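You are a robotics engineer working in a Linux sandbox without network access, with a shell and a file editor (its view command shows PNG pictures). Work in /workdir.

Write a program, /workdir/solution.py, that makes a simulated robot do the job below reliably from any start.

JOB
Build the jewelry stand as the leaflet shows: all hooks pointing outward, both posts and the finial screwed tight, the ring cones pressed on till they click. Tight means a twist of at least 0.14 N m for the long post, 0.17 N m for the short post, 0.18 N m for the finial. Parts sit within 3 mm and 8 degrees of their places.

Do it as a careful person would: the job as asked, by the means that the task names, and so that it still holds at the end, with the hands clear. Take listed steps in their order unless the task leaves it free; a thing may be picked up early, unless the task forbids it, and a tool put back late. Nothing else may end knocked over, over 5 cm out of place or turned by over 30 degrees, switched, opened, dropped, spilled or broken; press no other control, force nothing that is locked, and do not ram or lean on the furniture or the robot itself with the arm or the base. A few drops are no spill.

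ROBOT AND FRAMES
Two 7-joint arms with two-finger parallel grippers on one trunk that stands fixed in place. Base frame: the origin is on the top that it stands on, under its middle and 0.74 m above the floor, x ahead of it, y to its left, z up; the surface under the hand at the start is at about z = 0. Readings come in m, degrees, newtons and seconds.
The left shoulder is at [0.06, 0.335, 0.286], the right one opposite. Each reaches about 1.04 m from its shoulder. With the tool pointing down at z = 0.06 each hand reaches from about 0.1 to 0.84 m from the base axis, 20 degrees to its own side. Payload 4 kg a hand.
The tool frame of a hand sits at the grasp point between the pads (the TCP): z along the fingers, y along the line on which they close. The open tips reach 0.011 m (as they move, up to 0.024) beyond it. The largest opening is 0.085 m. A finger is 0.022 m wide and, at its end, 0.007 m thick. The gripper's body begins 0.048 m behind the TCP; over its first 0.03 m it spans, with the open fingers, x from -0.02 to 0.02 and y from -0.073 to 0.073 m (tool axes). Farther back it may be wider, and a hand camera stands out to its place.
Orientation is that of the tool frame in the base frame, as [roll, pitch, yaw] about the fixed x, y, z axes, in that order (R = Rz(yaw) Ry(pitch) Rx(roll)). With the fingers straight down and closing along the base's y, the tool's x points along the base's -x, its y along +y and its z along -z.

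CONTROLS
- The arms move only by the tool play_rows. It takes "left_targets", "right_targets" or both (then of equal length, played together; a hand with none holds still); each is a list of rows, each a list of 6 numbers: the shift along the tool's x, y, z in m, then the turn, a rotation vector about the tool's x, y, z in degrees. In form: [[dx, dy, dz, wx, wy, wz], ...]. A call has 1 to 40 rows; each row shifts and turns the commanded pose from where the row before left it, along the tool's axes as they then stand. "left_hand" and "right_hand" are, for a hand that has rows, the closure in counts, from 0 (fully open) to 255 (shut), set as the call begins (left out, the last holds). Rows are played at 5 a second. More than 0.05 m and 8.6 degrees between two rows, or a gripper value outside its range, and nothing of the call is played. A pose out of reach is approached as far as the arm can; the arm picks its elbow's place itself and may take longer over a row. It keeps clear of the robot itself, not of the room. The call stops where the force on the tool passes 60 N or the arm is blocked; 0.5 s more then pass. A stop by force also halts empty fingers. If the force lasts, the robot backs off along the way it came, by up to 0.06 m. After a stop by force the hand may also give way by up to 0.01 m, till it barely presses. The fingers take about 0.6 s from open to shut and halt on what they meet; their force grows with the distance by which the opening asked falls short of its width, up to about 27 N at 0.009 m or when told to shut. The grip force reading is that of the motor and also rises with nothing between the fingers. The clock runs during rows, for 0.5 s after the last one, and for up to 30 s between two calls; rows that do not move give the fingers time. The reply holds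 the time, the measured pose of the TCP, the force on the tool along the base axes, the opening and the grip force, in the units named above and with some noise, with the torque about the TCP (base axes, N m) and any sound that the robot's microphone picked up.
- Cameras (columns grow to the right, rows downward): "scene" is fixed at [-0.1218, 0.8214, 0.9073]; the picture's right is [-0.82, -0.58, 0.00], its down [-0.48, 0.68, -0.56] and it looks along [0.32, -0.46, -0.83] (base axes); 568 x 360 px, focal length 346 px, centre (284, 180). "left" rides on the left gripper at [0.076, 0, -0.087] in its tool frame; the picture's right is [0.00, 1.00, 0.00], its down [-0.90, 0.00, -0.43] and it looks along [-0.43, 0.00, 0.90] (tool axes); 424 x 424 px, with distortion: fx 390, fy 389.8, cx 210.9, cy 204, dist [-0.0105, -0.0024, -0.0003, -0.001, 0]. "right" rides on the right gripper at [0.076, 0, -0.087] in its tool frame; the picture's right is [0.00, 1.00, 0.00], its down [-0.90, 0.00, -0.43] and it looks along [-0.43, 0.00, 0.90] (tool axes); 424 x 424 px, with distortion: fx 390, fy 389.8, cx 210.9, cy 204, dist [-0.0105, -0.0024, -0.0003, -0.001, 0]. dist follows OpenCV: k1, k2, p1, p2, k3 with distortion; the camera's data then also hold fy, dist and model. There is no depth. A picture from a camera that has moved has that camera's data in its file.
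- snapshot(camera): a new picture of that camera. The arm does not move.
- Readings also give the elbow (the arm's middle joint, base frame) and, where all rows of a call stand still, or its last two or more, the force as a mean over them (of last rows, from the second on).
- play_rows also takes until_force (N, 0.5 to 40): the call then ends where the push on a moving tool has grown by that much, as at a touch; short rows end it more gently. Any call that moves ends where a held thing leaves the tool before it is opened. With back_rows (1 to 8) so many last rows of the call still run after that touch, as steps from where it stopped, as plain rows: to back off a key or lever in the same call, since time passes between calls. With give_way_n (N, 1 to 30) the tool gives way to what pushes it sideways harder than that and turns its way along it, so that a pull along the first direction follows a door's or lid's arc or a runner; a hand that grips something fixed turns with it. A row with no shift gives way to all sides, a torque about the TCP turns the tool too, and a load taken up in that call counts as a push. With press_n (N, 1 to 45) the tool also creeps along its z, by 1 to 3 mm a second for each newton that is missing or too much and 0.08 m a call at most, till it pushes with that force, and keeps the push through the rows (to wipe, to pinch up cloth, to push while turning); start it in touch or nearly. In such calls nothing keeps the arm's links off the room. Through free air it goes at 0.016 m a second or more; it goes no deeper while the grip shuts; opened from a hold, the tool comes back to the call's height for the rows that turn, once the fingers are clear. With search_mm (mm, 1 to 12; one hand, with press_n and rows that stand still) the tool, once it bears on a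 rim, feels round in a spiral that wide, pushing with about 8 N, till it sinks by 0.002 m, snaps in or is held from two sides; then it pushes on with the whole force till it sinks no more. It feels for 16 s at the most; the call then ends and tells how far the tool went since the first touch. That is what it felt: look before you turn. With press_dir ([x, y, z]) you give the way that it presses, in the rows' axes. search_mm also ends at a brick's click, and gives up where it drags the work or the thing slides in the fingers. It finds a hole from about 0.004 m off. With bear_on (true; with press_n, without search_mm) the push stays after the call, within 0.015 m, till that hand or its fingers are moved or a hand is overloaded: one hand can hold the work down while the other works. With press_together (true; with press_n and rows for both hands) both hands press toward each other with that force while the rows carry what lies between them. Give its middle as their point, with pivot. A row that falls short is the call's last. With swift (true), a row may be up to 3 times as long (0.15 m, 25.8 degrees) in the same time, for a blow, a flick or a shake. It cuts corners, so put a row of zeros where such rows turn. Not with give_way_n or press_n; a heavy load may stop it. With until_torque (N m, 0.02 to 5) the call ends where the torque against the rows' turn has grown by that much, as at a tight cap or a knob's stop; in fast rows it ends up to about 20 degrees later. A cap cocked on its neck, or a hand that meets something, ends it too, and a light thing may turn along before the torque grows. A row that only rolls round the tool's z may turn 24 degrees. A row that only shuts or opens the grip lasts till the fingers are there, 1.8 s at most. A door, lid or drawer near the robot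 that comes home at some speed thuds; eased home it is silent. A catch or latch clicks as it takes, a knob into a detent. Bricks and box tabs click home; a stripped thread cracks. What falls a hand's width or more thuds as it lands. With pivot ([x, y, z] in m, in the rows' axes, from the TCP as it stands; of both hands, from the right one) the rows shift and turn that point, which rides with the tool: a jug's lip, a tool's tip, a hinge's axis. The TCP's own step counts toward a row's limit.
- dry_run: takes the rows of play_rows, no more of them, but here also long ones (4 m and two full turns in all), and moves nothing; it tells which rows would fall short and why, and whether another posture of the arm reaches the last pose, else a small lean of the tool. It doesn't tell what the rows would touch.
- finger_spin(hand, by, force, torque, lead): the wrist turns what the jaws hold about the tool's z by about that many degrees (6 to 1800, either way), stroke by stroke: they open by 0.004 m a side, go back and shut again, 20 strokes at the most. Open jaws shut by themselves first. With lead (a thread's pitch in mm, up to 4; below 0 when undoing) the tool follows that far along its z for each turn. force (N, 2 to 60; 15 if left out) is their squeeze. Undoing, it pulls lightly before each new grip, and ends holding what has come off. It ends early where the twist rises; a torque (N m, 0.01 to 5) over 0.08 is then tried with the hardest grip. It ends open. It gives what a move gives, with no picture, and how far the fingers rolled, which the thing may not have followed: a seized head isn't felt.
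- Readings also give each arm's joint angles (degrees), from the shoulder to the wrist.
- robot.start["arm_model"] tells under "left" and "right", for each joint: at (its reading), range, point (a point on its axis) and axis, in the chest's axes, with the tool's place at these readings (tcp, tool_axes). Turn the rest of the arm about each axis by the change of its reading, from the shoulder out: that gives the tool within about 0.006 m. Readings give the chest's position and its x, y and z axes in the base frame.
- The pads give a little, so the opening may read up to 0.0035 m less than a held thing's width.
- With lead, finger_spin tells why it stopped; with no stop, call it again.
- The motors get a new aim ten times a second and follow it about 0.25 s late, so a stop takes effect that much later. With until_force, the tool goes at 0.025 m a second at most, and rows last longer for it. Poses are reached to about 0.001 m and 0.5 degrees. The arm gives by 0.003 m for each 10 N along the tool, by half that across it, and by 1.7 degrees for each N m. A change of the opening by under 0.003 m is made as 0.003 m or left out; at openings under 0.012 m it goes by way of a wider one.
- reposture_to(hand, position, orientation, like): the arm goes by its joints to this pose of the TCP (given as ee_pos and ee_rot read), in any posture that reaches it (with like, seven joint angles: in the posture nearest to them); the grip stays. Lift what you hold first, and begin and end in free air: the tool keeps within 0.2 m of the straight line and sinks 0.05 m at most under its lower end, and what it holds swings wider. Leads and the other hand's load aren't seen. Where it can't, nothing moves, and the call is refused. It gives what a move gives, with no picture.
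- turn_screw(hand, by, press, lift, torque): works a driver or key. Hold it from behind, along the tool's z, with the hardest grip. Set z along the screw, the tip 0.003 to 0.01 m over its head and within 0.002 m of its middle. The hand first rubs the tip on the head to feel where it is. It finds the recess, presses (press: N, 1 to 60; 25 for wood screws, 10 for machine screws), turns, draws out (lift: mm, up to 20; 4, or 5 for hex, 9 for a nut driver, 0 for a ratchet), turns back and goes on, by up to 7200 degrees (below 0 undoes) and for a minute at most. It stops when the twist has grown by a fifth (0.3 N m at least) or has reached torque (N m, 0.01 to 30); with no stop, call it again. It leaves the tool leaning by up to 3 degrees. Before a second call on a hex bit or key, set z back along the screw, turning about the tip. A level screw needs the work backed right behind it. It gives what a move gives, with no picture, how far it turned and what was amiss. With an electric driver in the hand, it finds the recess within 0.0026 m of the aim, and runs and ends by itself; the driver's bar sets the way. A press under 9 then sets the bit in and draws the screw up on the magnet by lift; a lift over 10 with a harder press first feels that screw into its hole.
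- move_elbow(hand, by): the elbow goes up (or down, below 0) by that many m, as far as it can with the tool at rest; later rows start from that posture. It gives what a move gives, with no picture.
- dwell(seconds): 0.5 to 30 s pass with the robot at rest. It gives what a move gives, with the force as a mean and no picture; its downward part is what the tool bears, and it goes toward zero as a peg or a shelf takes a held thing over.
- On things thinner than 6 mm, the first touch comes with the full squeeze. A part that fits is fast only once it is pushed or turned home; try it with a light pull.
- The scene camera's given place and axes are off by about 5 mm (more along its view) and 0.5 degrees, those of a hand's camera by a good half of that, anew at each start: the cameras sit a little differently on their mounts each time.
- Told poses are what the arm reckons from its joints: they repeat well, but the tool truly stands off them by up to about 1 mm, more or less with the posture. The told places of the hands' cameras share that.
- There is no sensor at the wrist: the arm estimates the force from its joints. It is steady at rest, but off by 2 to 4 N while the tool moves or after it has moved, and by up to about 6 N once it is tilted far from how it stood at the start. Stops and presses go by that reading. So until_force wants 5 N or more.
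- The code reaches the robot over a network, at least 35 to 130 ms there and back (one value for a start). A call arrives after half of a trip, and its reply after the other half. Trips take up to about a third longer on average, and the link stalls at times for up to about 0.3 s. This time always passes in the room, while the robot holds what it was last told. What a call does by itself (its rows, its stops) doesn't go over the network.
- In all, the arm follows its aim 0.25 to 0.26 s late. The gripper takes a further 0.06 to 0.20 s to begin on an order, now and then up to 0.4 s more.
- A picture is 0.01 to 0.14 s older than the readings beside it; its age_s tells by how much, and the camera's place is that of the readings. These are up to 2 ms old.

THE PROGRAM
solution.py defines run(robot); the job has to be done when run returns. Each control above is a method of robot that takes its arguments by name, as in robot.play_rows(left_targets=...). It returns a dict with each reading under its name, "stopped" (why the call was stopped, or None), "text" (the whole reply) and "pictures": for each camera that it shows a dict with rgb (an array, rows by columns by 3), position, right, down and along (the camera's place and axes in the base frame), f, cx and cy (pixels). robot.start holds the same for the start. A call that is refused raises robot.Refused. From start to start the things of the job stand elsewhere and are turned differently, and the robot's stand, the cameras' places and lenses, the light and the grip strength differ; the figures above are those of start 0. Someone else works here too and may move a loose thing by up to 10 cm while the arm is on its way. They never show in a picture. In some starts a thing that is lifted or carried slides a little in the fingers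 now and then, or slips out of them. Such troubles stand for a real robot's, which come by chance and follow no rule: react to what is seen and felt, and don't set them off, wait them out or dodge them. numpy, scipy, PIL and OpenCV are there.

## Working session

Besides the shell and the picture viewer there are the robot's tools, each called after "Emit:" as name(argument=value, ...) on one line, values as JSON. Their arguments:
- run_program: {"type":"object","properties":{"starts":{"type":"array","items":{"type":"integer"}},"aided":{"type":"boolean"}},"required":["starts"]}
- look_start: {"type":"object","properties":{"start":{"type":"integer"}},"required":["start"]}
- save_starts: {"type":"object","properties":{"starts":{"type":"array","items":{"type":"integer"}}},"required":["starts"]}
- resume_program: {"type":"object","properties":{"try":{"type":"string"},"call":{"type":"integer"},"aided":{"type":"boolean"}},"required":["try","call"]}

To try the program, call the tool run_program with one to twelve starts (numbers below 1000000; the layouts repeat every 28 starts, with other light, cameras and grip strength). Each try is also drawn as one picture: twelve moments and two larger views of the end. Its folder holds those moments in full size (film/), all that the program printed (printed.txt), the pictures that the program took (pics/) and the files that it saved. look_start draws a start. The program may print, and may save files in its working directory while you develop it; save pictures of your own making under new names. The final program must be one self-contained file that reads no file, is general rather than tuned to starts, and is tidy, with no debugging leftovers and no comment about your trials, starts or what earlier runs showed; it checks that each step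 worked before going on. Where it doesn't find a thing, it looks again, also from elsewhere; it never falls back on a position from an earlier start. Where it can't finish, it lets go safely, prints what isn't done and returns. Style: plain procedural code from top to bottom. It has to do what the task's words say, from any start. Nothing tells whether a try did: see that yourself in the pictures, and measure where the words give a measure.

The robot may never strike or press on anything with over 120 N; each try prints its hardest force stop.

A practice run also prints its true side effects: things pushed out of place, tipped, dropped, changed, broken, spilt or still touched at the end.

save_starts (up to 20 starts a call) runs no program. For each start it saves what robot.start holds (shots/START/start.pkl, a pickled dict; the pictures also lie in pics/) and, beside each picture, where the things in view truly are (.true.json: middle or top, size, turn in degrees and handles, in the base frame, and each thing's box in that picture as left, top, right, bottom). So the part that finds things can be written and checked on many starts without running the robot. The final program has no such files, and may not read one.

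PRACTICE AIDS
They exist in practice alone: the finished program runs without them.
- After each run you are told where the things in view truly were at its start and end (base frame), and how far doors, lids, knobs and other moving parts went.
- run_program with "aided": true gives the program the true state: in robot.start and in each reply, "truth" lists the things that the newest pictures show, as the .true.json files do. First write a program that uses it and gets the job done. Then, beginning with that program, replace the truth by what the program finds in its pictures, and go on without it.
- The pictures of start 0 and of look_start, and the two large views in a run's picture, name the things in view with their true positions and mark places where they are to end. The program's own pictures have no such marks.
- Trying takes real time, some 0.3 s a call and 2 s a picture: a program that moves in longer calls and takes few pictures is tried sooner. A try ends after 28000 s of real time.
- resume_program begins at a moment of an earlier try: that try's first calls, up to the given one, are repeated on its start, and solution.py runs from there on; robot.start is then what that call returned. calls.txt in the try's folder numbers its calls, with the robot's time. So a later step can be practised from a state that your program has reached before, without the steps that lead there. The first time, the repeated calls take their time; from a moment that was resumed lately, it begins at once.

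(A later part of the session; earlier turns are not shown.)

View /workdir/tmp/m.png

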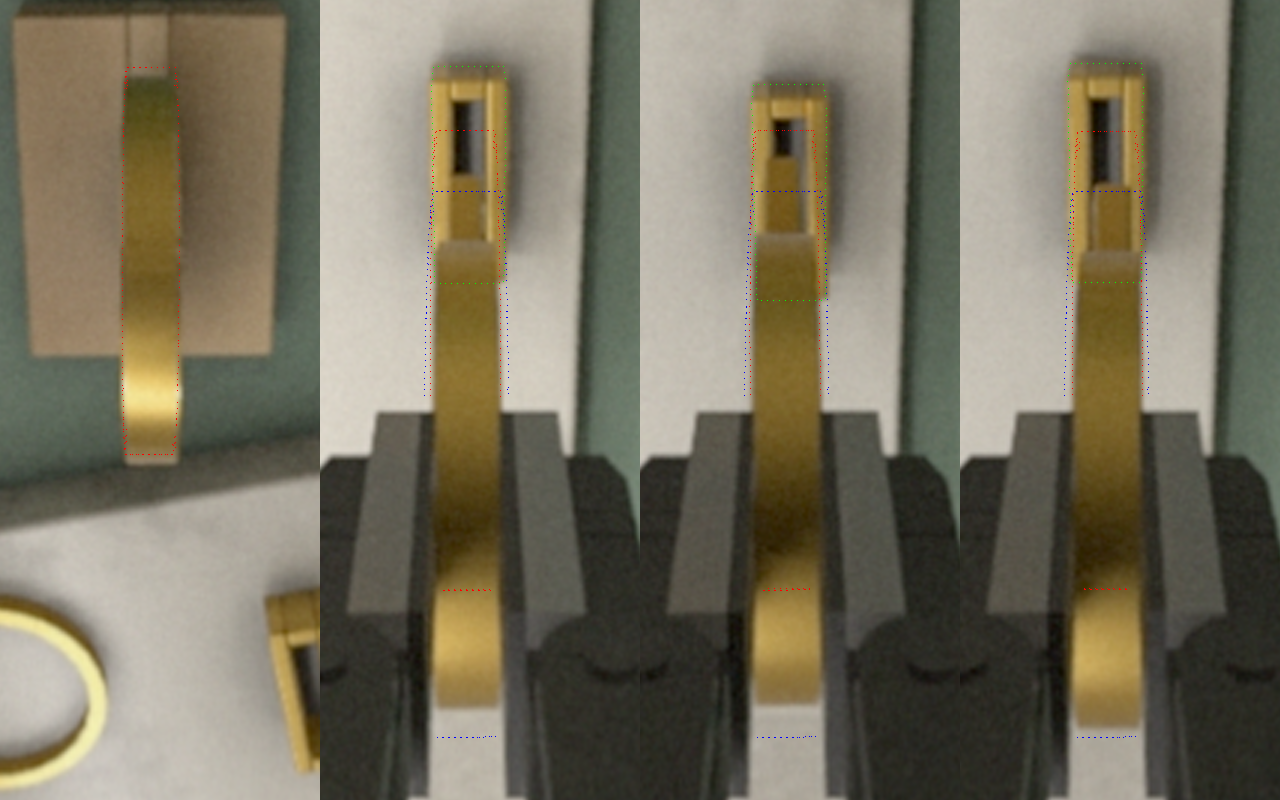

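```bash
cd /workdir && cp tmp/final_063.py solution.py && wc -l src/*.py && cat src/j_building.py
```

```text
    53 src/DEV.py
    62 src/DEVOLD_motion.py
    26 src/T_a.py
    20 src/T_b.py
    14 src/T_m.py
    36 src/T_s.py
    17 src/T_survey.py
   106 src/a_base.py
   130 src/b_shapes.py
   221 src/c_pictures.py
   139 src/d_room.py
   247 src/e_motion.py
   182 src/f_finding.py
   174 src/g_survey.py
   261 src/h_grasps.py
   269 src/i_handling.py
   448 src/j_building.py
    59 src/k_run.py
  2464 total


# ---------------------------------------------------------------- building the stand

STEPS = ["mirror", "dish", "cone", "long post", "six-way hub", "long hook", "short post", "four-way hub", "short hook", "finial"]
SEATS = {
    "mirror": [shift(SLOT[0] / 1000, SLOT[1] / 1000, SLAB_TOP) @ turn("z", yaw) for yaw in (0, 180)],
    "dish": [shift(RING[0] / 1000, RING[1] / 1000, SLAB_TOP)],
    "cone": [shift(x / 1000, y / 1000, SLAB_TOP) for x, y in PEGS],
    "long post": [shift(z=SLAB_TOP)],
    "six-way hub": [shift(z=0.088) @ turn("z", yaw) for yaw in range(0, 360, 60)],
    "long hook": [turn("z", yaw) @ shift(0.04, 0, 0.101) for yaw in range(0, 360, 60)],
    "short post": [shift(z=0.114)],
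    "four-way hub": [shift(z=0.154) @ turn("z", yaw) for yaw in range(0, 360, 90)],
    "short hook": [turn("z", yaw) @ shift(0.04, 0, 0.167) for yaw in range(0, 360, 90)],
    "finial": [shift(z=0.18)],
}
ENTRY = {"mirror": 0.014, "dish": 0.006, "cone": 0.007, "long post": 0.012, "short post": 0.012, "finial": 0.012,
         "six-way hub": 0.038, "four-way hub": 0.038, "long hook": 0.0115, "short hook": 0.0115}
SCREWED = ("long post", "short post", "finial")
STANDS_PROUD = {"long post": 0.005, "short post": 0.005, "finial": 0.0075, "cone": 0.0015}
PITCH, STROKE, TIGHT = 1.25, 100, 0.26
CLAMPED = {"short post": "six-way hub", "finial": "four-way hub"}
DRAG = {"six-way hub": 0.5, "four-way hub": 6}
CARRIER = {"long hook": "six-way hub", "short hook": "four-way hub"}


def open_seats(kind):
    """The poses that are still to be filled by a part of this kind; those of hooks go with their hub."""
    seats = [state["slab"]["pose"] @ seat for seat in SEATS[kind]]
    if kind in CARRIER:
        hub = fitted(CARRIER[kind])[0]
        seats = [hub["pose"] @ inverse(SEATS[hub["kind"]][0]) @ seat for seat in SEATS[kind]]
    return [seat for seat in seats if all(gap(seat, thing["pose"])[0] > 0.015 for thing in fitted(kind))]


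def nearest_seat(kind, pose):
    options = [option for seat in open_seats(kind) for option in alike(kind, seat, 2)]
    return min(options, key=lambda option: np.dot(gap(option, pose), [1000, 1]))


def insert(held, seat, attempt):
    """Lowers the held part into its seat, feeling for it if need be; tells whether it went in.

    A hook is tried a little to either side instead, because rubbing on its socket would turn the hub."""
    hand, kind, entry = held["hand"], held["kind"], ENTRY[held["kind"]]
    stop = STANDS_PROUD.get(kind, 0)
    sidesteps = [(0, 1.2, -1.2), (0.6, -0.6, 2.2, -2.2), (0,)][attempt] if kind in CARRIER else (0,)

    def height():
        note("at", (tool_pose(hand) @ held["grip"])[:3, 3] - seat[:3, 3])
        return (tool_pose(hand) @ held["grip"])[2, 3] - seat[2, 3] - stop

    move(hand, raised(seat @ inverse(held["grip"]), entry + 0.014), step=0.012)
    for sidestep in sidesteps:
        tool = seat @ shift(y=sidestep / 1000) @ inverse(held["grip"])
        if not move(hand, raised(tool, entry + 0.004), step=0.003, until_force=8 if sidestep == sidesteps[0] else 30)["stopped"]:
            move(hand, *[raised(tool, entry - depth / 1000) for depth in range(-2, 4)], raised(tool, stop - 0.003), step=0.002, until_force=7)
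        if height() < entry - stop - 0.002:
            break
    else:
        if len(sidesteps) > 1:
            return False
    slid = np.clip(height() + stop - entry - 0.0005, 0, 0.005) * (kind in SCREWED)
    entry, stop = entry + slid, stop + slid
    for _ in range(2):
        if height() < 0.0025:
            break
        play(hand, [STILL] * 10, press_n=8, press_dir=(-tool[2, :3]).tolist(), search_mm=3 + 2 * attempt)
        if height() > entry - stop - 0.002:
            break
    aside = np.linalg.norm((tool_pose(hand) @ held["grip"] - seat)[:2, 3])
    return height() < 0.0025 and (aside < 0.006 or "snap" in state["heard"])


def screw_tight(part):
    """Turns a part down its thread till it bears, then tightens it; gives the twist that was reached.

    The strokes are short, as long ones swing the elbow round and pull the tool off the part's axis."""
    hand, tool = part["hand"], tool_pose(part["hand"])
    state["held"], rolled, reached, torque = None, 0, 0, TIGHT
    for stroke in [STROKE / 2] + [STROKE] * 30:
        reply = call("finger_spin", hand=hand, by=stroke, torque=0.1, lead=PITCH)
        rolled += reply.get("fingers rolled", 0)
        if "twist" in str(reply["stopped"]):
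            if "twist" in str(call("finger_spin", hand=hand, by=60, torque=torque)["stopped"]):
                return torque
            reached, torque = 0.1, max(torque - 0.02, 0.21)
        move(hand, raised(tool, -PITCH / 1000 * rolled / 360) @ turn("z", -STROKE / 2))
        note("joints", joints_of(hand))
    return reached


def press_on(hand, spot, force, step=0.0015):
    """Presses straight down on a spot with shut fingers."""
    if opening(hand) > 0.002:
        set_jaws(hand, 0)
    tool = tool_pose(hand)
    lean = -tool[2, :3]
    corner = 0.0053 * lean + [0.00575 * np.clip(lean[0] / 0.3, -1, 1), 0, tip_reach(0) - 0.0053]
    touch = shift(*(spot - apply(tool, corner))) @ tool
    move(hand, raised(touch, 0.003), step=0.004)
    move(hand, raised(touch, -0.02), step=step, until_force=force)
    note("pressed", tool_pose(hand)[:3, 3] - touch[:3, 3])
    move(hand, raised(touch, 0.02), step=0.008)


def press_cone(cone):
    """Presses on a cone's tip, harder each time, till it clicks; tells whether it did."""
    for force, step in ((22, 0.0015), (36, 0.0015), (40, 0.003)):
        if "snap" not in state["heard"]:
            press_on(cone["hand"], apply(cone["pose"], [0, 0, SHAPE["cone"][0][:, 2].max()]), force, step)
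    if "snap" not in state["heard"]: note("NO SNAP")
    return "snap" in state["heard"]


def seen_in_seat(part, views):
    """The pose that some views show for a fitted part: its seat, or stuck above it; None if it is not there."""
    seat, sights = part["pose"], [sight_of(view, part) for view in views]
    match = fit(sights, seat, (0.5, 0.5, 0.7, 2, 2, 3), None, (5, 3, 2))[1]
    guesses = [seat @ shift(z=height) for height in (0.003, 0.006, 0.009, 0.012)]
    guesses += [seat @ turn("x", tilt) @ shift(z=height) for tilt in (15, -15, 30, -30) for height in (0.005, 0.009) if part["kind"] in HOOKS]
    guesses += [seat @ turn("y", tilt) @ shift(z=0.006) for tilt in (8, -8, 16, -16) if part["kind"] == "mirror"]
    stuck, better, _ = best_fit(sights, guesses, (1, 1, 2, 4, 4, 4), None, (8, 5, 3, 2))
    note("sits", part["kind"], match, "stuck", better, stuck[:3, 3] - seat[:3, 3], gap(stuck, seat)[1])
    if better > max(0.55, match + 0.15) and stuck[2, 3] > seat[2, 3] + 0.002:
        return stuck
    return seat if match > 0.45 else None


def make_sure(part, place):
    """Checks that a part has stayed in its seat, in doubt from two sides, the mirror by its face. A hook that stands proud is pressed down."""
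    hand, kind = part["hand"], part["kind"]
    for _ in range(3):
        open_jaws(hand)
        views = [look(hand)]
        track_stand(views[0], part["pose"][:3, 3])
        if kind == "mirror":
            views = [look_at(middle_of(part), 0.27, along=part["pose"][:3, 1])]
        elif seen_in_seat(part, views) is part["pose"]:
            return
        else:
            views.append(look_at(middle_of(part), 0.27))
        track_stand(views[-1], part["pose"][:3, 3])
        pose = seen_in_seat(part, views)
        if pose is None:
            forget(part)
            raise Trouble(f"the {kind} did not stay in its seat")
        if pose is part["pose"] or kind in (*SCREWED, "cone"):
            return
        if kind not in CARRIER or gap(pose, part["pose"])[1] > 12:
            break
        approach(place)
        press_on(hand, apply(pose, [0, 0, 0.018]), 8)
        rise(hand, 0.03)
    part.update(pose=pose, fitted=False, trust=CERTAIN)
    raise Trouble(f"the {kind} is stuck above its seat")


def fit_part(place):
    """Puts the held part into its seat and makes it fast. One that has slid in the fingers is first gripped anew."""
    held = state["held"]
    hand, kind = held["hand"], held["kind"]
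    approach(place)
    state["heard"] = ""
    for attempt in range(3):
        view = look(hand)
        track_stand(view, place["pose"][:3, 3])
        if not measure_grip(view) and kind != "mirror" and held.get("regrips", 0) < 2:
            held.update(grasp=held["grasp"] | {"fits": False}, regrips=held.get("regrips", 0) + 1)
            raise Trouble(f"the {kind} sits badly in the fingers")
        seat = nearest_seat(kind, place["pose"])
        checkpoint("seat")
        if insert(held, seat, attempt):
            break
        move(hand, raised(tool_pose(hand), 0.02), raised(seat @ inverse(held["grip"]), HOVER), step=0.01)
    else:
        held.update(grasp=held["grasp"] | {"fits": kind == "mirror"}, regrips=0)
        raise Trouble(f"the {kind} does not go into its seat")
    held.update(pose=seat, fitted=True)
    if kind in SCREWED:
        held["twist"] = screw_tight(held)
        note("TWIST", held["twist"])
    let_go(held, 0.072 if kind == "cone" else HOVER)
    if kind == "cone":
        held["clicked"] = press_cone(held)
    make_sure(held, place)
    if held.get("twist") == 0:
        held["fitted"] = False
        raise Trouble(f"the {kind} does not catch its thread")


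def turn_hub(hub, angle):
    """Grips a fitted hub from above and turns it, with its hooks, about the post. It is watched, as it may slip in the jaws."""
    goal = hub["pose"] @ turn("z", angle)
    steps = plan(hub, [goal])
    if not steps:
        raise Trouble(f"the {hub['kind']} cannot be reached")
    note("TURN", angle)
    grip(hub, steps[0])
    hand, axis = hub["hand"], hub["pose"][:3, 3]
    for _ in range(4):
        track_hub(look(hand))
        tool, angle = tool_pose(hand), wrap(heading(goal[:3, 0]) - heading(hub["pose"][:3, 0]))
        if abs(angle) < 0.8:
            break
        move(hand, *[about(axis, part) @ tool for part in np.linspace(0, angle, int(abs(angle) / 5) + 2)[1:]])
        move_things(tier(hub), about(axis, heading((tool_pose(hand) @ inverse(tool))[:3, 0])))
    let_go(hub)
    open_jaws(hand)
    track_stand(look(hand), axis)


def misalignment(hub):
    return wrap(heading(state["slab"]["pose"][:3, 0]) - heading(hub["pose"][:3, 0]), PERIOD[hub["kind"]])


def check_fitted(parts, spot):
    """Makes sure that some fitted parts are all still there; one that several views do not show is struck off."""
    for _ in range(5):
        view = look_at(spot, 0.3)
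        track_stand(view, spot)
        parts = [part for part in parts if seen_in_seat(part, [view]) is None]
        if not parts:
            return
    for part in parts:
        forget(part)
    raise Trouble(f"a {parts[0]['kind']} has left its seat")


def align_hub(hub):
    """Turns a hub into line with the slab, allowing for the screw on top to drag it along a little."""
    check_fitted(tier(hub)[1:], apply(hub["pose"], [0, 0, 0.02]))
    hub["turns"], angle = hub.get("turns", 0) + 1, misalignment(hub) + DRAG[hub["kind"]]
    hub["aligned"] = abs(angle) < 0.6 + 0.6 * hub["turns"]
    note("ALIGN", angle)
    if not hub["aligned"]:
        turn_hub(hub, angle)


def deliver(kind):
    """Carries the held part to its seat or to where it is gripped anew."""
    held = state["held"]
    steps = held["kind"] == kind and plan(held, open_seats(kind))
    if steps and len(steps) == 2:
        return fit_part(steps[1])
    steps = steps or plan(held)
    if not steps:
        state["failed"].clear()
        held["grip"] = inverse(held["grasp"]["tool"])
        raise Trouble(f"there is nowhere to put the {held['kind']}")
    put_down(steps[1])


def helpful_turn(hub, planner):
    """An angle by which to turn a hub so that a plan can be made, or None."""
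    parts, period = tier(hub), PERIOD[hub["kind"]]
    for angle in sorted(misalignment(hub) + np.arange(-180, 180, period / 2), key=abs)[1:]:
        change = about(hub["pose"][:3, 3], angle)
        move_things(parts, change)
        steps = planner()
        move_things(parts, inverse(change))
        if steps and plan(hub, [change @ hub["pose"]]):
            return angle
    return None


def pick_cost(thing, things, least=SQUEEZE):
    """How hard it would be to pick up a part if only some given things were about."""
    actual, state["things"] = state["things"], things
    steps = plan(thing, least=least)
    state["things"] = actual
    return steps[0]["cost"] + steps[0]["grasp"]["cost"] if steps else np.inf


def cramped_part():
    """A loose part that the growing stand would box in before its turn has come; or None."""
    slab = state["slab"]["pose"]
    for thing in loose(*STEPS[1:]):
        if thing.setdefault("rescues left", 3) and np.linalg.norm(middle_of(thing) - slab[:3, 3]) < 0.25:
            kinds = STEPS[:STEPS.index(thing["kind"]) + (COUNT[thing["kind"]] > 1)]
            stand = [{"kind": kind, "pose": slab @ seat, "fitted": True} for kind in kinds for seat in SEATS[kind][:COUNT[kind]]]
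            later = pick_cost(thing, fitted() + stand, LEAST_ROOM)
            if later > 150 and later >= pick_cost(thing, fitted()) + 100:
                return thing
            thing["rescues left"] = 0
    return None


def neighbour_in_way(thing):
    """A loose part that hampers the grip on another, with the pick that removes it; or None."""
    alone, skin = pick_cost(thing, fitted()), cKDTree(apply(thing["pose"], SKIN[thing["kind"]]))
    near = 0.08 if alone + 100 < pick_cost(thing, state["things"]) else 0.03 * np.isinf(alone)
    distances = [(skin.query(apply(other["pose"], SKIN[other["kind"]]))[0].min(), other) for other in loose() if other is not thing]
    for distance, other in sorted(distances, key=lambda entry: entry[0]):
        if steps := distance < near and other.get("shifts", 0) < 4 and plan(other):
            note("NEIGHBOUR", other["kind"])
            other["shifts"] = other.get("shifts", 0) + 1
            return other, steps[0]
    return None


def rescue(thing, due):
    """Takes a cramped part away from the stand. One that cannot be gripped is pushed away, unless its kind is due anyway."""
    if neighbour := not plan(thing) and neighbour_in_way(thing):
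        return take(*neighbour)
    thing["rescues left"] -= 1
    if steps := thing["rescues left"] and plan(thing, least=SQUEEZE):
        note("RESCUE", thing["kind"], middle_of(thing), steps[0]["cost"])
        return take(thing, steps[0])
    thing["rescues left"] = 0
    if push := thing["kind"] != due and thing["match"] > 0.7 and plan_shove(thing):
        note("SHOVE early", thing["kind"], push[2][3][:3, 2:].ravel(), push[2][-1][:3, 3])
        shove(thing, *push)
    return None


def make_way(thing):
    """For a part that cannot be fitted as things stand: turns its hub, looks at it again, or else gets it out into the open."""
    hub = thing["kind"] in HOOKS and fitted(CARRIER[thing["kind"]])[0]
    angle = hub and plan(thing) and helpful_turn(hub, lambda: plan(thing, open_seats(thing["kind"])))
    if angle:
        return turn_hub(hub, angle)
    thing["snags"] = thing.get("snags", 0) + 1
    if thing["snags"] % 2:
        state["failed"] = [(hand, tool) for hand, tool in state["failed"] if thing["snags"] % 6 < 5 and gap(tool, thing["pose"])[0] < 0.05]
        view, thing["trust"] = look_at(middle_of(thing), 0.3), thing["trust"] * (thing["trust"] == CERTAIN)
        update_things(view)
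        if not thing["trust"]:
            forget(thing)
        return None
    if neighbour := neighbour_in_way(thing):
        return take(*neighbour)
    steps, push = plan(thing, least=SQUEEZE), thing["match"] > 0.62 and plan_shove(thing)
    if steps and not (push and thing["snags"] > 4):
        note("SQUEEZE", thing["kind"], steps[0]["cost"])
        return take(thing, steps[0])
    angle = hub and not steps and gap(hub["pose"], thing["pose"])[0] < 0.17 and helpful_turn(hub, lambda: plan(thing, least=SQUEEZE))
    if angle:
        return turn_hub(hub, angle)
    if push:
        note("SHOVE", thing["kind"], push[2][3][:3, 2:].ravel(), push[2][-1][:3, 3])
        return shove(thing, *push)
    return search_for(thing["kind"])


def fetch(kind):
    """Picks up the part of this kind that is easiest to fit."""
    options = []
    for thing in sorted(loose(kind), key=lambda other: (other is not state["last"], -other["trust"])):
        steps = plan(thing, open_seats(kind))
        if steps:
            options.append((sum(step["cost"] + REGRIP_COST / 2 for step in steps) + 1000 * (1 - thing["match"]), thing, steps))
            if thing is state["last"]:
                break
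    if options:
        _, thing, steps = min(options, key=lambda option: option[0])
        note("PLAN", kind, [(s["hand"][0], [i for i, g in enumerate(GRASPS[kind]) if g is s["grasp"]], s["skew"], round(s["cost"]), s["pose"][:2, 3].round(2).tolist()) for s in steps])
        return take(thing, steps[0])
    make_way(min(loose(kind), key=lambda thing: (thing.get("snags", 0), -thing["match"])))
    raise Trouble(f"there was no way to fit a {kind}")


def examine_oddities(kind, oddities, most):
    """While a part is missing, takes a close look at those odd things that might be it."""
    spots = [(match, spot) for match, odd_kind, spot in oddities if odd_kind == kind]
    for _ in range(most):
        taken = cKDTree([middle_of(thing) for thing in state["things"]] + state["examined"][-6:])
        spots = [(match, spot) for match, spot in spots if taken.query(spot)[0] > 0.03]
        if spots and missing(kind):
            state["examined"].append(max(spots, key=lambda entry: entry[0])[1])
            examine(kind, state["examined"][-1])


def follow_hint(kind):
    """Looks for a part that has gone missing near where it was last known."""
    spot, oddities = state["hints"][kind].pop(0), []
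    for distance in (0.38, 0.5, 0.45):
        if missing(kind):
            view = look_at(spot, distance)
            update_things(view)
            oddities += view["oddities"]
    examine_oddities(kind, oddities, 2)


def search_for(kind):
    """Looks all over the table for a part, then into the corners that those pictures have left out."""
    state["sweeps"] += 1
    views, oddities = views_of(sweep_table([], state["sweeps"] % 3)), []
    cells = WITHIN_REACH[inside(WITHIN_REACH, state["edges"]) > 0.03]
    for looks_left in range(10, -1, -1):
        for view in views:
            update_things(view)
            oddities += view["oddities"]
            cells = cells[~well_shown(view, cells) | (pick_pixels(view["pale"], project(view, cells)) > 0)]
        if not (missing(kind) and len(cells) and looks_left):
            break
        spot = cells[np.argmax(cKDTree(cells).query_ball_point(cells, 0.1, return_length=True))]
        views, cells = [], cells[np.linalg.norm(cells - spot, axis=1) > 0.12]
        with suppress(Trouble):
            views.append(look_at(spot, 0.4))
    examine_oddities(kind, oddities, 4)
    raise Trouble(f"a {kind} was missing")


def find_stand_again():
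    """Finds the slab after it has been shifted."""
    slab = state["slab"]["pose"]
    view = look_at(slab[:3, 3], 0.5)
    free = usable_pixels(view, []) & ~cv2.dilate(tidy(view["brass"] + view["pink"] + view["teal"] > 0.5, 1), disc(2))
    poses = [thing["pose"] @ turn("z", yaw) for thing in search(view, "marble", free) for yaw in (0, 180)]
    pose = min(poses, key=lambda option: np.dot(gap(option, slab), [1000, 1]), default=None)
    if pose is None or gap(pose, slab)[0] > 0.15:
        raise Trouble("the slab is not where it was")
    note("SLAB", pose[:3, 3] - slab[:3, 3], gap(pose, slab))
    guesses = [level(pose @ shift(x=step / 1000) @ inverse(slab), slab[:3, 3]) for step in (0, 20, -20, 40, -40)]
    fits = [fit_brass(view, fitted(), guess, pose[:3, 3], (5, 5, 0.3, 0.1, 0.1, 2), placed(SHAPE["slab"], slab)) for guess in guesses]
    move_things(fitted(), level(max(fits, key=lambda option: option[1])[0], slab[:3, 3]))
    state["stand lost"] = False
    track_stand(view, pose[:3, 3])


def is_ambiguous(thing):
    """Whether a part is a hook that seems to stand on its peg or its head; one picture hardly tells those poses apart."""
    return thing["kind"] in HOOKS and abs(thing["pose"][2, 2]) > 0.7 and thing["trust"] < CERTAIN and not thing.get("examined")


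def advance(kind):
    """Does the next thing that is needed to fit a part of this kind."""
    hubs = [hub for hub in fitted(CLAMPED.get(kind)) if not hub.get("aligned")]
    lost = [other for other in STEPS if missing(other) and state["hints"][other]]
    if state["stand lost"]:
        find_stand_again()
    elif state["held"]:
        deliver(kind)
    elif lost:
        follow_hint(lost[0])
    elif cramped := cramped_part():
        rescue(cramped, kind)
    elif hubs:
        align_hub(hubs[0])
    elif hook := next(filter(is_ambiguous, loose(kind)), None):
        hook["examined"] = True
        examine(kind, middle_of(hook))
    elif loose(kind):
        fetch(kind)
    else:
        search_for(kind)
```

```bash
cd /workdir && cat src/i_handling.py
```

```text
# ---------------------------------------------------------------- measuring from close by

def sight_of(view, thing):
    """A sight of one part, without the edges that it shares with the stand's parts of the same colour."""
    colour = COLOUR[thing["kind"]]
    others = silhouette(view, solids_of([other for other in fitted() if other is not thing and (colour == "metal" or COLOUR[other["kind"]] == colour)]))
    own = cv2.dilate(silhouette(view, solids_of([thing])), disc(1))
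    return view, colour if colour == "pink" else "sharp", SHAPE[thing["kind"]], view["free"] & (own | ~cv2.dilate(others, disc(3)))


def measure_grip(view):
    """Finds out how the held part sits between the fingers, and tells whether that is still as it was gripped."""
    held = state["held"]
    frame, sights = view["tool"] @ shift(z=tip_reach(view["width"]) - 0.007), [(view, "sharp", SHAPE[held["kind"]], view["free"])]
    if "hub" in held["kind"]:
        turned = best_fit(sights, [held["pose"] @ turn("z", angle) for angle in range(-24, 25, 4)], (0.3, 0.3, 0.3, 0.2, 0.2, 3), held["pose"])[0]
        held["pose"] = held["pose"] @ turn("z", heading((inverse(held["pose"]) @ turned)[:3, 0]))
    local, give = inverse(frame) @ held["pose"], 0.3 if held["kind"] == "mirror" else 1

    def slide(pose):
        return gap(inverse(frame) @ pose @ inverse(local), np.eye(4))

    def merit(result):
        return result[1] - min(0.25, np.dot(slide(result[0]), [50, 0.012]))

    fits = [fit(sights, held["pose"], (0.4, 0.2, 0.4, 0.3, give, 0.3), frame, (4, 3, 2)),
            fit(sights, held["pose"], (0.6, 0.3, 0.6, give, 2 * give, give), frame, (8, 6, 4, 3, 2))]
    if max(fits, key=merit)[1] < 0.75:
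        steps = np.linspace(-0.008, 0.008, 5)
        guesses = [frame @ shift(x, 0, z) @ turn("y", angle * give) @ local for x in steps for z in steps for angle in (0, 15, -15)]
        guesses += [raised(held["pose"], -sag) for sag in (0.012, 0.016, 0.02, 0.024)]
        slid = [fit(sights, guess, (1.5, 0.3, 1.5, give, 4 * give, give), frame, (7, 4, 3, 2)) for guess in guesses]
        fits += [result for result in slid if result[1] > 0.62]
    pose, match, _ = max(fits, key=merit)
    note("grip", held["kind"], match, (inverse(frame) @ pose @ inverse(local))[:3, 3], slide(pose)[1])
    if match < 0.5 or abs(view["width"] - held["width"]) > 0.0025:
        note("DOUBTFUL")
        return False
    distance, angle = slide(pose)
    held["pose"], held["grip"] = pose, inverse(view["tool"]) @ pose
    return distance < 0.0025 and angle < 6


def move_things(things, change):
    for thing in things:
        thing["pose"] = change @ thing["pose"]


def level(change, near):
    """The level part of a change of pose, as it acts near a point."""
    return shift(*apply(change, near)[:2]) @ turn("z", heading(change[:3, 0])) @ shift(*-near[:2])


def tier(hub):
    """A fitted hub and the hooks on it."""
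    return [hub] + fitted("long hook" if hub["kind"] == "six-way hub" else "short hook")


def fit_brass(view, things, change, near, play, *marble):
    """The change of pose that brings some of the stand's parts onto their edges in a view."""
    covers = [thing for thing in fitted("dish", "cone", "short hook") + [state["held"]] if thing]
    free = view["free"] & ~cv2.dilate(silhouette(view, solids_of(covers)), disc(4))
    solids = solids_of([thing for thing in things if thing["kind"] not in ("dish", "cone", "short hook")])
    rest = solids_of([thing for thing in fitted() if not any(thing is other for other in things)])
    mask = cv2.dilate(silhouette(view, placed(solids, change)), disc(1))
    sights = [(view, "brass", solids, free & (mask | ~cv2.dilate(silhouette(view, rest), disc(3))))]
    sights += [(view, "marble", outline, free & ~cv2.dilate(mask, disc(4))) for outline in marble]
    return fit(sights, change, play, shift(*near), (14, 9, 5, 3, 2))


def about(point, degrees):
    return shift(*point) @ turn("z", degrees) @ shift(*-point)


def track_hub(view, guesses=range(-24, 25, 4)):
    """Finds out how far the top hub has turned on its post, and where that stands."""
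    for hub in fitted("four-way hub") or fitted("six-way hub"):
        axis, sights = hub["pose"][:3, 3], [(view, "sharp", solids_of(tier(hub)), usable_pixels(view, []))]
        change, match, shown = best_fit(sights, [about(axis, angle) for angle in guesses], (0.5, 0.5, 0.2, 0.1, 0.1, 3), shift(*axis))
        note("hub", match, shown, apply(change, axis) - axis, heading(change[:3, 0]))
        if match > 0.45 and shown > 0.25:
            move_things(tier(hub), about(axis, heading(change[:3, 0])))
            move_things(fitted(), shift(*(apply(change, axis) - axis)[:2]))


def track_stand(view, near):
    """Brings the stand's pose, and the turn of its top hub, up to date with a view that shows a spot on it."""
    track_hub(view)
    change, match, _ = fit_brass(view, fitted(), np.eye(4), near, (3, 3, 0.3, 0.1, 0.1, 1), placed(SHAPE["slab"], state["slab"]["pose"]))
    note("stand", match, apply(change, near) - near, heading(change[:3, 0]))
    if match < 0.35:
        state["stand lost"] = True
        raise Trouble("the stand does not look as expected")
    move_things(fitted(), level(change, near))
    track_hub(view, (0,))


# ---------------------------------------------------------------- taking and putting down

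def avoid(step):
    state["failed"].append((step["hand"], step["pose"] @ step["grasp"]["tool"]))


def approach(step):
    """Takes the arm to the posture above a pick or a place; one that it cannot get to is not planned again."""
    try:
        use(step["hand"])
        travel(step["hand"], step["joints"])
    except Blocked:
        avoid(step)
        raise


def rise(hand, height=HOVER):
    tool = tool_pose(hand)
    move(hand, raised(tool, 0.016), raised(tool, height), step=0.012)


def back_out(pick, **options):
    tool = tool_pose(pick["hand"])
    return move(pick["hand"], backed(tool, pick["grasp"], 0.016), backed(tool, pick["grasp"]), step=0.012, **options)


def spot_part(thing, view):
    """Makes sure that a part is where it was thought to be, and measures its pose."""
    kind = thing["kind"]
    if thing["fitted"]:
        return track_stand(view, thing["pose"][:3, 3])
    update_things(view)
    if thing["kind"] != kind or not any(other is thing for other in loose()):
        raise Trouble(f"the {kind} is not where it was")
    thing["pose"], match, shown = fit_loose(kind, thing["pose"], (4, 4, 0.3, 0.2, 0.2, 6), (view, usable_pixels(view, fitted())))
    note("spot", kind, match, shown, thing["pose"][:3, 3])
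    if match < (0.45 if thing["trust"] == CERTAIN else 0.62) or shown < 0.4:
        forget(thing)
        examine(kind, middle_of(thing))
        raise Trouble(f"the {kind} does not look as expected")


def grip(thing, pick):
    """Looks at a part from close by and closes the jaws on it. After two tries in vain, each further one is made from another side."""
    hand, grasp, kind = pick["hand"], pick["grasp"], thing["kind"]
    approach(pick)
    open_jaws(hand)
    state["doubts"] += 1
    if state["doubts"] > 2:
        avoid(pick)
    spot_part(thing, look(hand))
    poses = [pose @ turn("z", yaw) for pose in alike(kind, skewed(thing, pick["skew"]), 1) for yaw in range(0, 360, PERIOD[kind])]
    pose = min(poses, key=lambda option: gap(option, pick["pose"])[1])
    distance, angle = gap(pose, pick["pose"])
    if distance > 0.012 or angle > 12:
        raise Trouble(f"the {kind} lies otherwise than expected")
    tool, width = pose @ grasp["tool"], grasp["width"] + grasp["gape"] + SKEW_GAPE * bool(pick["skew"])
    if clearance(tool, hand_shape(width), with_other_arm(obstacles(without=thing), hand)) < pick["least"] - 0.0015:
        avoid(pick)
        raise Trouble(f"there is no room to grip the {kind}")
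    if grasp["lengthwise"]:
        set_jaws(hand, width)
    move(hand, backed(tool, grasp, 0.05), backed(tool, grasp, 0.03), width=width, step=0.007)
    if not move(hand, tool, step=0.004, until_force=10)["stopped"] and gap(tool, tool_pose(hand))[0] < 0.003:
        set_jaws(hand, 0)
    note("gripped", opening(hand), grasp["width"], apply(inverse(tool), tool_pose(hand)[:3, 3]))
    if not -0.005 < opening(hand) - grasp["width"] < 0.002:
        set_jaws(hand, width)
        back_out(pick)
        avoid(pick)
        thing["trust"] = 0.3
        raise Trouble(f"the {kind} was not gripped well")
    state["doubts"] = 0
    offset = apply(inverse(tool_pose(hand)), tool[:3, 3]) * [1, 0, 1]
    thing.update(hand=hand, grasp=grasp, grip=shift(*offset) @ inverse(grasp["tool"]), width=opening(hand))


def take(thing, pick):
    """Grips a part and lifts it, unless it is fast to something."""
    grip(thing, pick)
    state["held"], state["last"], thing["fitted"], tool = thing, thing, False, tool_pose(pick["hand"])
    if back_out(pick, until_force=14)["stopped"]:
        move(pick["hand"], tool, step=0.003)
        let_go(thing)
        avoid(pick)
        raise Trouble(f"the {thing['kind']} does not come free")


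def let_go(thing, height=HOVER):
    """Opens the jaws a little and lifts the hand clear of a part."""
    state["held"], thing["trust"] = None, 0.3
    if opening(thing["hand"]) < thing["width"] + 0.004:
        set_jaws(thing["hand"], thing["width"] + thing["grasp"]["gape"])
    rise(thing["hand"], height)


def put_down(place):
    """Sets the held part on the table. A hook does not roll, so its pose is then well known."""
    held = state["held"]
    approach(place)
    as_gripped = measure_grip(look(held["hand"]))
    tool = place["pose"] @ inverse(held["grip"])
    stopped = move(held["hand"], raised(tool, 0.04), raised(tool, 0.004), step=0.005, until_force=8)["stopped"]
    if not stopped:
        move(held["hand"], raised(tool, -0.0005), step=0.001, until_force=6)
    held["pose"] = place["pose"]
    let_go(held)
    if as_gripped and not stopped and held["kind"] in HOOKS:
        held["trust"] = CERTAIN


def put_down_here():
    """Lowers the held part till it touches what is under it, and lets it go."""
    held = state["held"]
    tool = tool_pose(held["hand"])
    move(held["hand"], raised(tool, -tool[2, 3]), step=0.003, until_force=7)
    held["pose"] = tool_pose(held["hand"]) @ held["grip"]
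    let_go(held)


def room_at(spots, points):
    return (np.linalg.norm(spots[:, None, :2] - points[:, :2], axis=2) - points[:, 3]).min(1)


def strokes(thing, aside):
    """Where the finger tips could start and end, so far aside of a part's middle, to push it to a roomier place; the best first."""
    skin, points, found = apply(thing["pose"], SKIN[thing["kind"]]), obstacles(without=thing), []
    for floor in (0, SLAB_TOP + 0.002)[:1 + (skin[:, 2].max() > SLAB_TOP + 0.012)]:
        in_way = points[np.abs(points[:, 2] - floor - 0.02) < 0.02]
        needed = min(0.015, room_at(middle_of(thing)[None], in_way)[0] - 0.002)
        for bearing in range(0, 360, 20):
            frame = shift(*middle_of(thing)[:2], floor) @ turn("z", bearing)
            local = apply(inverse(frame), skin)
            lane = local[(np.abs(local[:, 1] - aside) < 0.014) & (local[:, 2] > 0.005), 0]
            for length in (0.05, 0.09) if len(lane) else ():
                path = apply(frame, np.linspace(0.012, length, 8)[:, None] * [1, 0, 0])
                from_post = np.linalg.norm([middle_of(thing)[:2], path[-1, :2]] - state["slab"]["pose"][:2, 3], axis=1)
                if room_at(path, in_way).min() > needed and inside(path, state["edges"]).min() > 0.08 and from_post[1] > min(from_post[0], 0.13):
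                    merit = min(0.08, room_at(path[-1:], points[points[:, 2] < 0.15])[0]) - 0.1 * length
                    found.append((merit, apply(frame, [[lane.min() - 0.018, aside, 0], [length - 0.015, aside, 0]])))
    return [ends for _, ends in sorted(found, key=lambda stroke: -stroke[0])]


def plan_shove(thing):
    """A hand, its posture at the outset and the poses by which its shut fingers get behind a part and push it; or None."""
    shape, own = hand_shape(0), balls(apply(thing["pose"], SKIN[thing["kind"]]), 0.002)
    points = {hand: with_other_arm(obstacles(without=thing), hand) for hand in HANDS}
    tips = [turn("z", yaw) @ turn("y", 180 - lean) @ turn("z", roll) @ shift(z=-tip_reach(0))
            for lean in (0, 25, 45, 62, 75) for yaw in range(0, 360, 30) for roll in range(0, 360, 90 if lean else 360)]
    tips = [raised(tool, 0.0025 - apply(tool, np.vstack(pads(0)))[:, 2].min()) for tool in tips]
    for start, end in [stroke for aside in (0, 0.009, -0.009) for stroke in strokes(thing, aside)[:24]]:
        for tool in tips:
            path = [shift(*start) @ tool @ shift(z=-back) for back in (0.08, 0.04, 0.02, 0)] + [shift(*spot) @ tool for spot in np.linspace(start, end, 5)[1:]]
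            for hand in HANDS:
                for series in solve_arm(hand, np.array(path), 10).transpose(1, 0, 2):
                    if (np.abs(np.diff(series, axis=0)).max() < 25 and all(clearance(pose, shape, own) > 0 for pose in path[:4])
                            and all(posture_clearance(hand, joints, shape, points[hand]) > 0.0015 for joints in series[::-1])):
                        return hand, series[0], path
    return None


def shove(thing, hand, joints, path):
    use(hand)
    set_jaws(hand, 0)
    travel(hand, joints)
    if not move(hand, path[3], step=0.005, until_force=7)["stopped"]:
        move(hand, path[-1], step=0.005, until_force=6)
    move(hand, path[3], path[0], step=0.012)
    thing["pose"] = path[-1] @ inverse(path[3]) @ thing["pose"]
    forget(thing)
```

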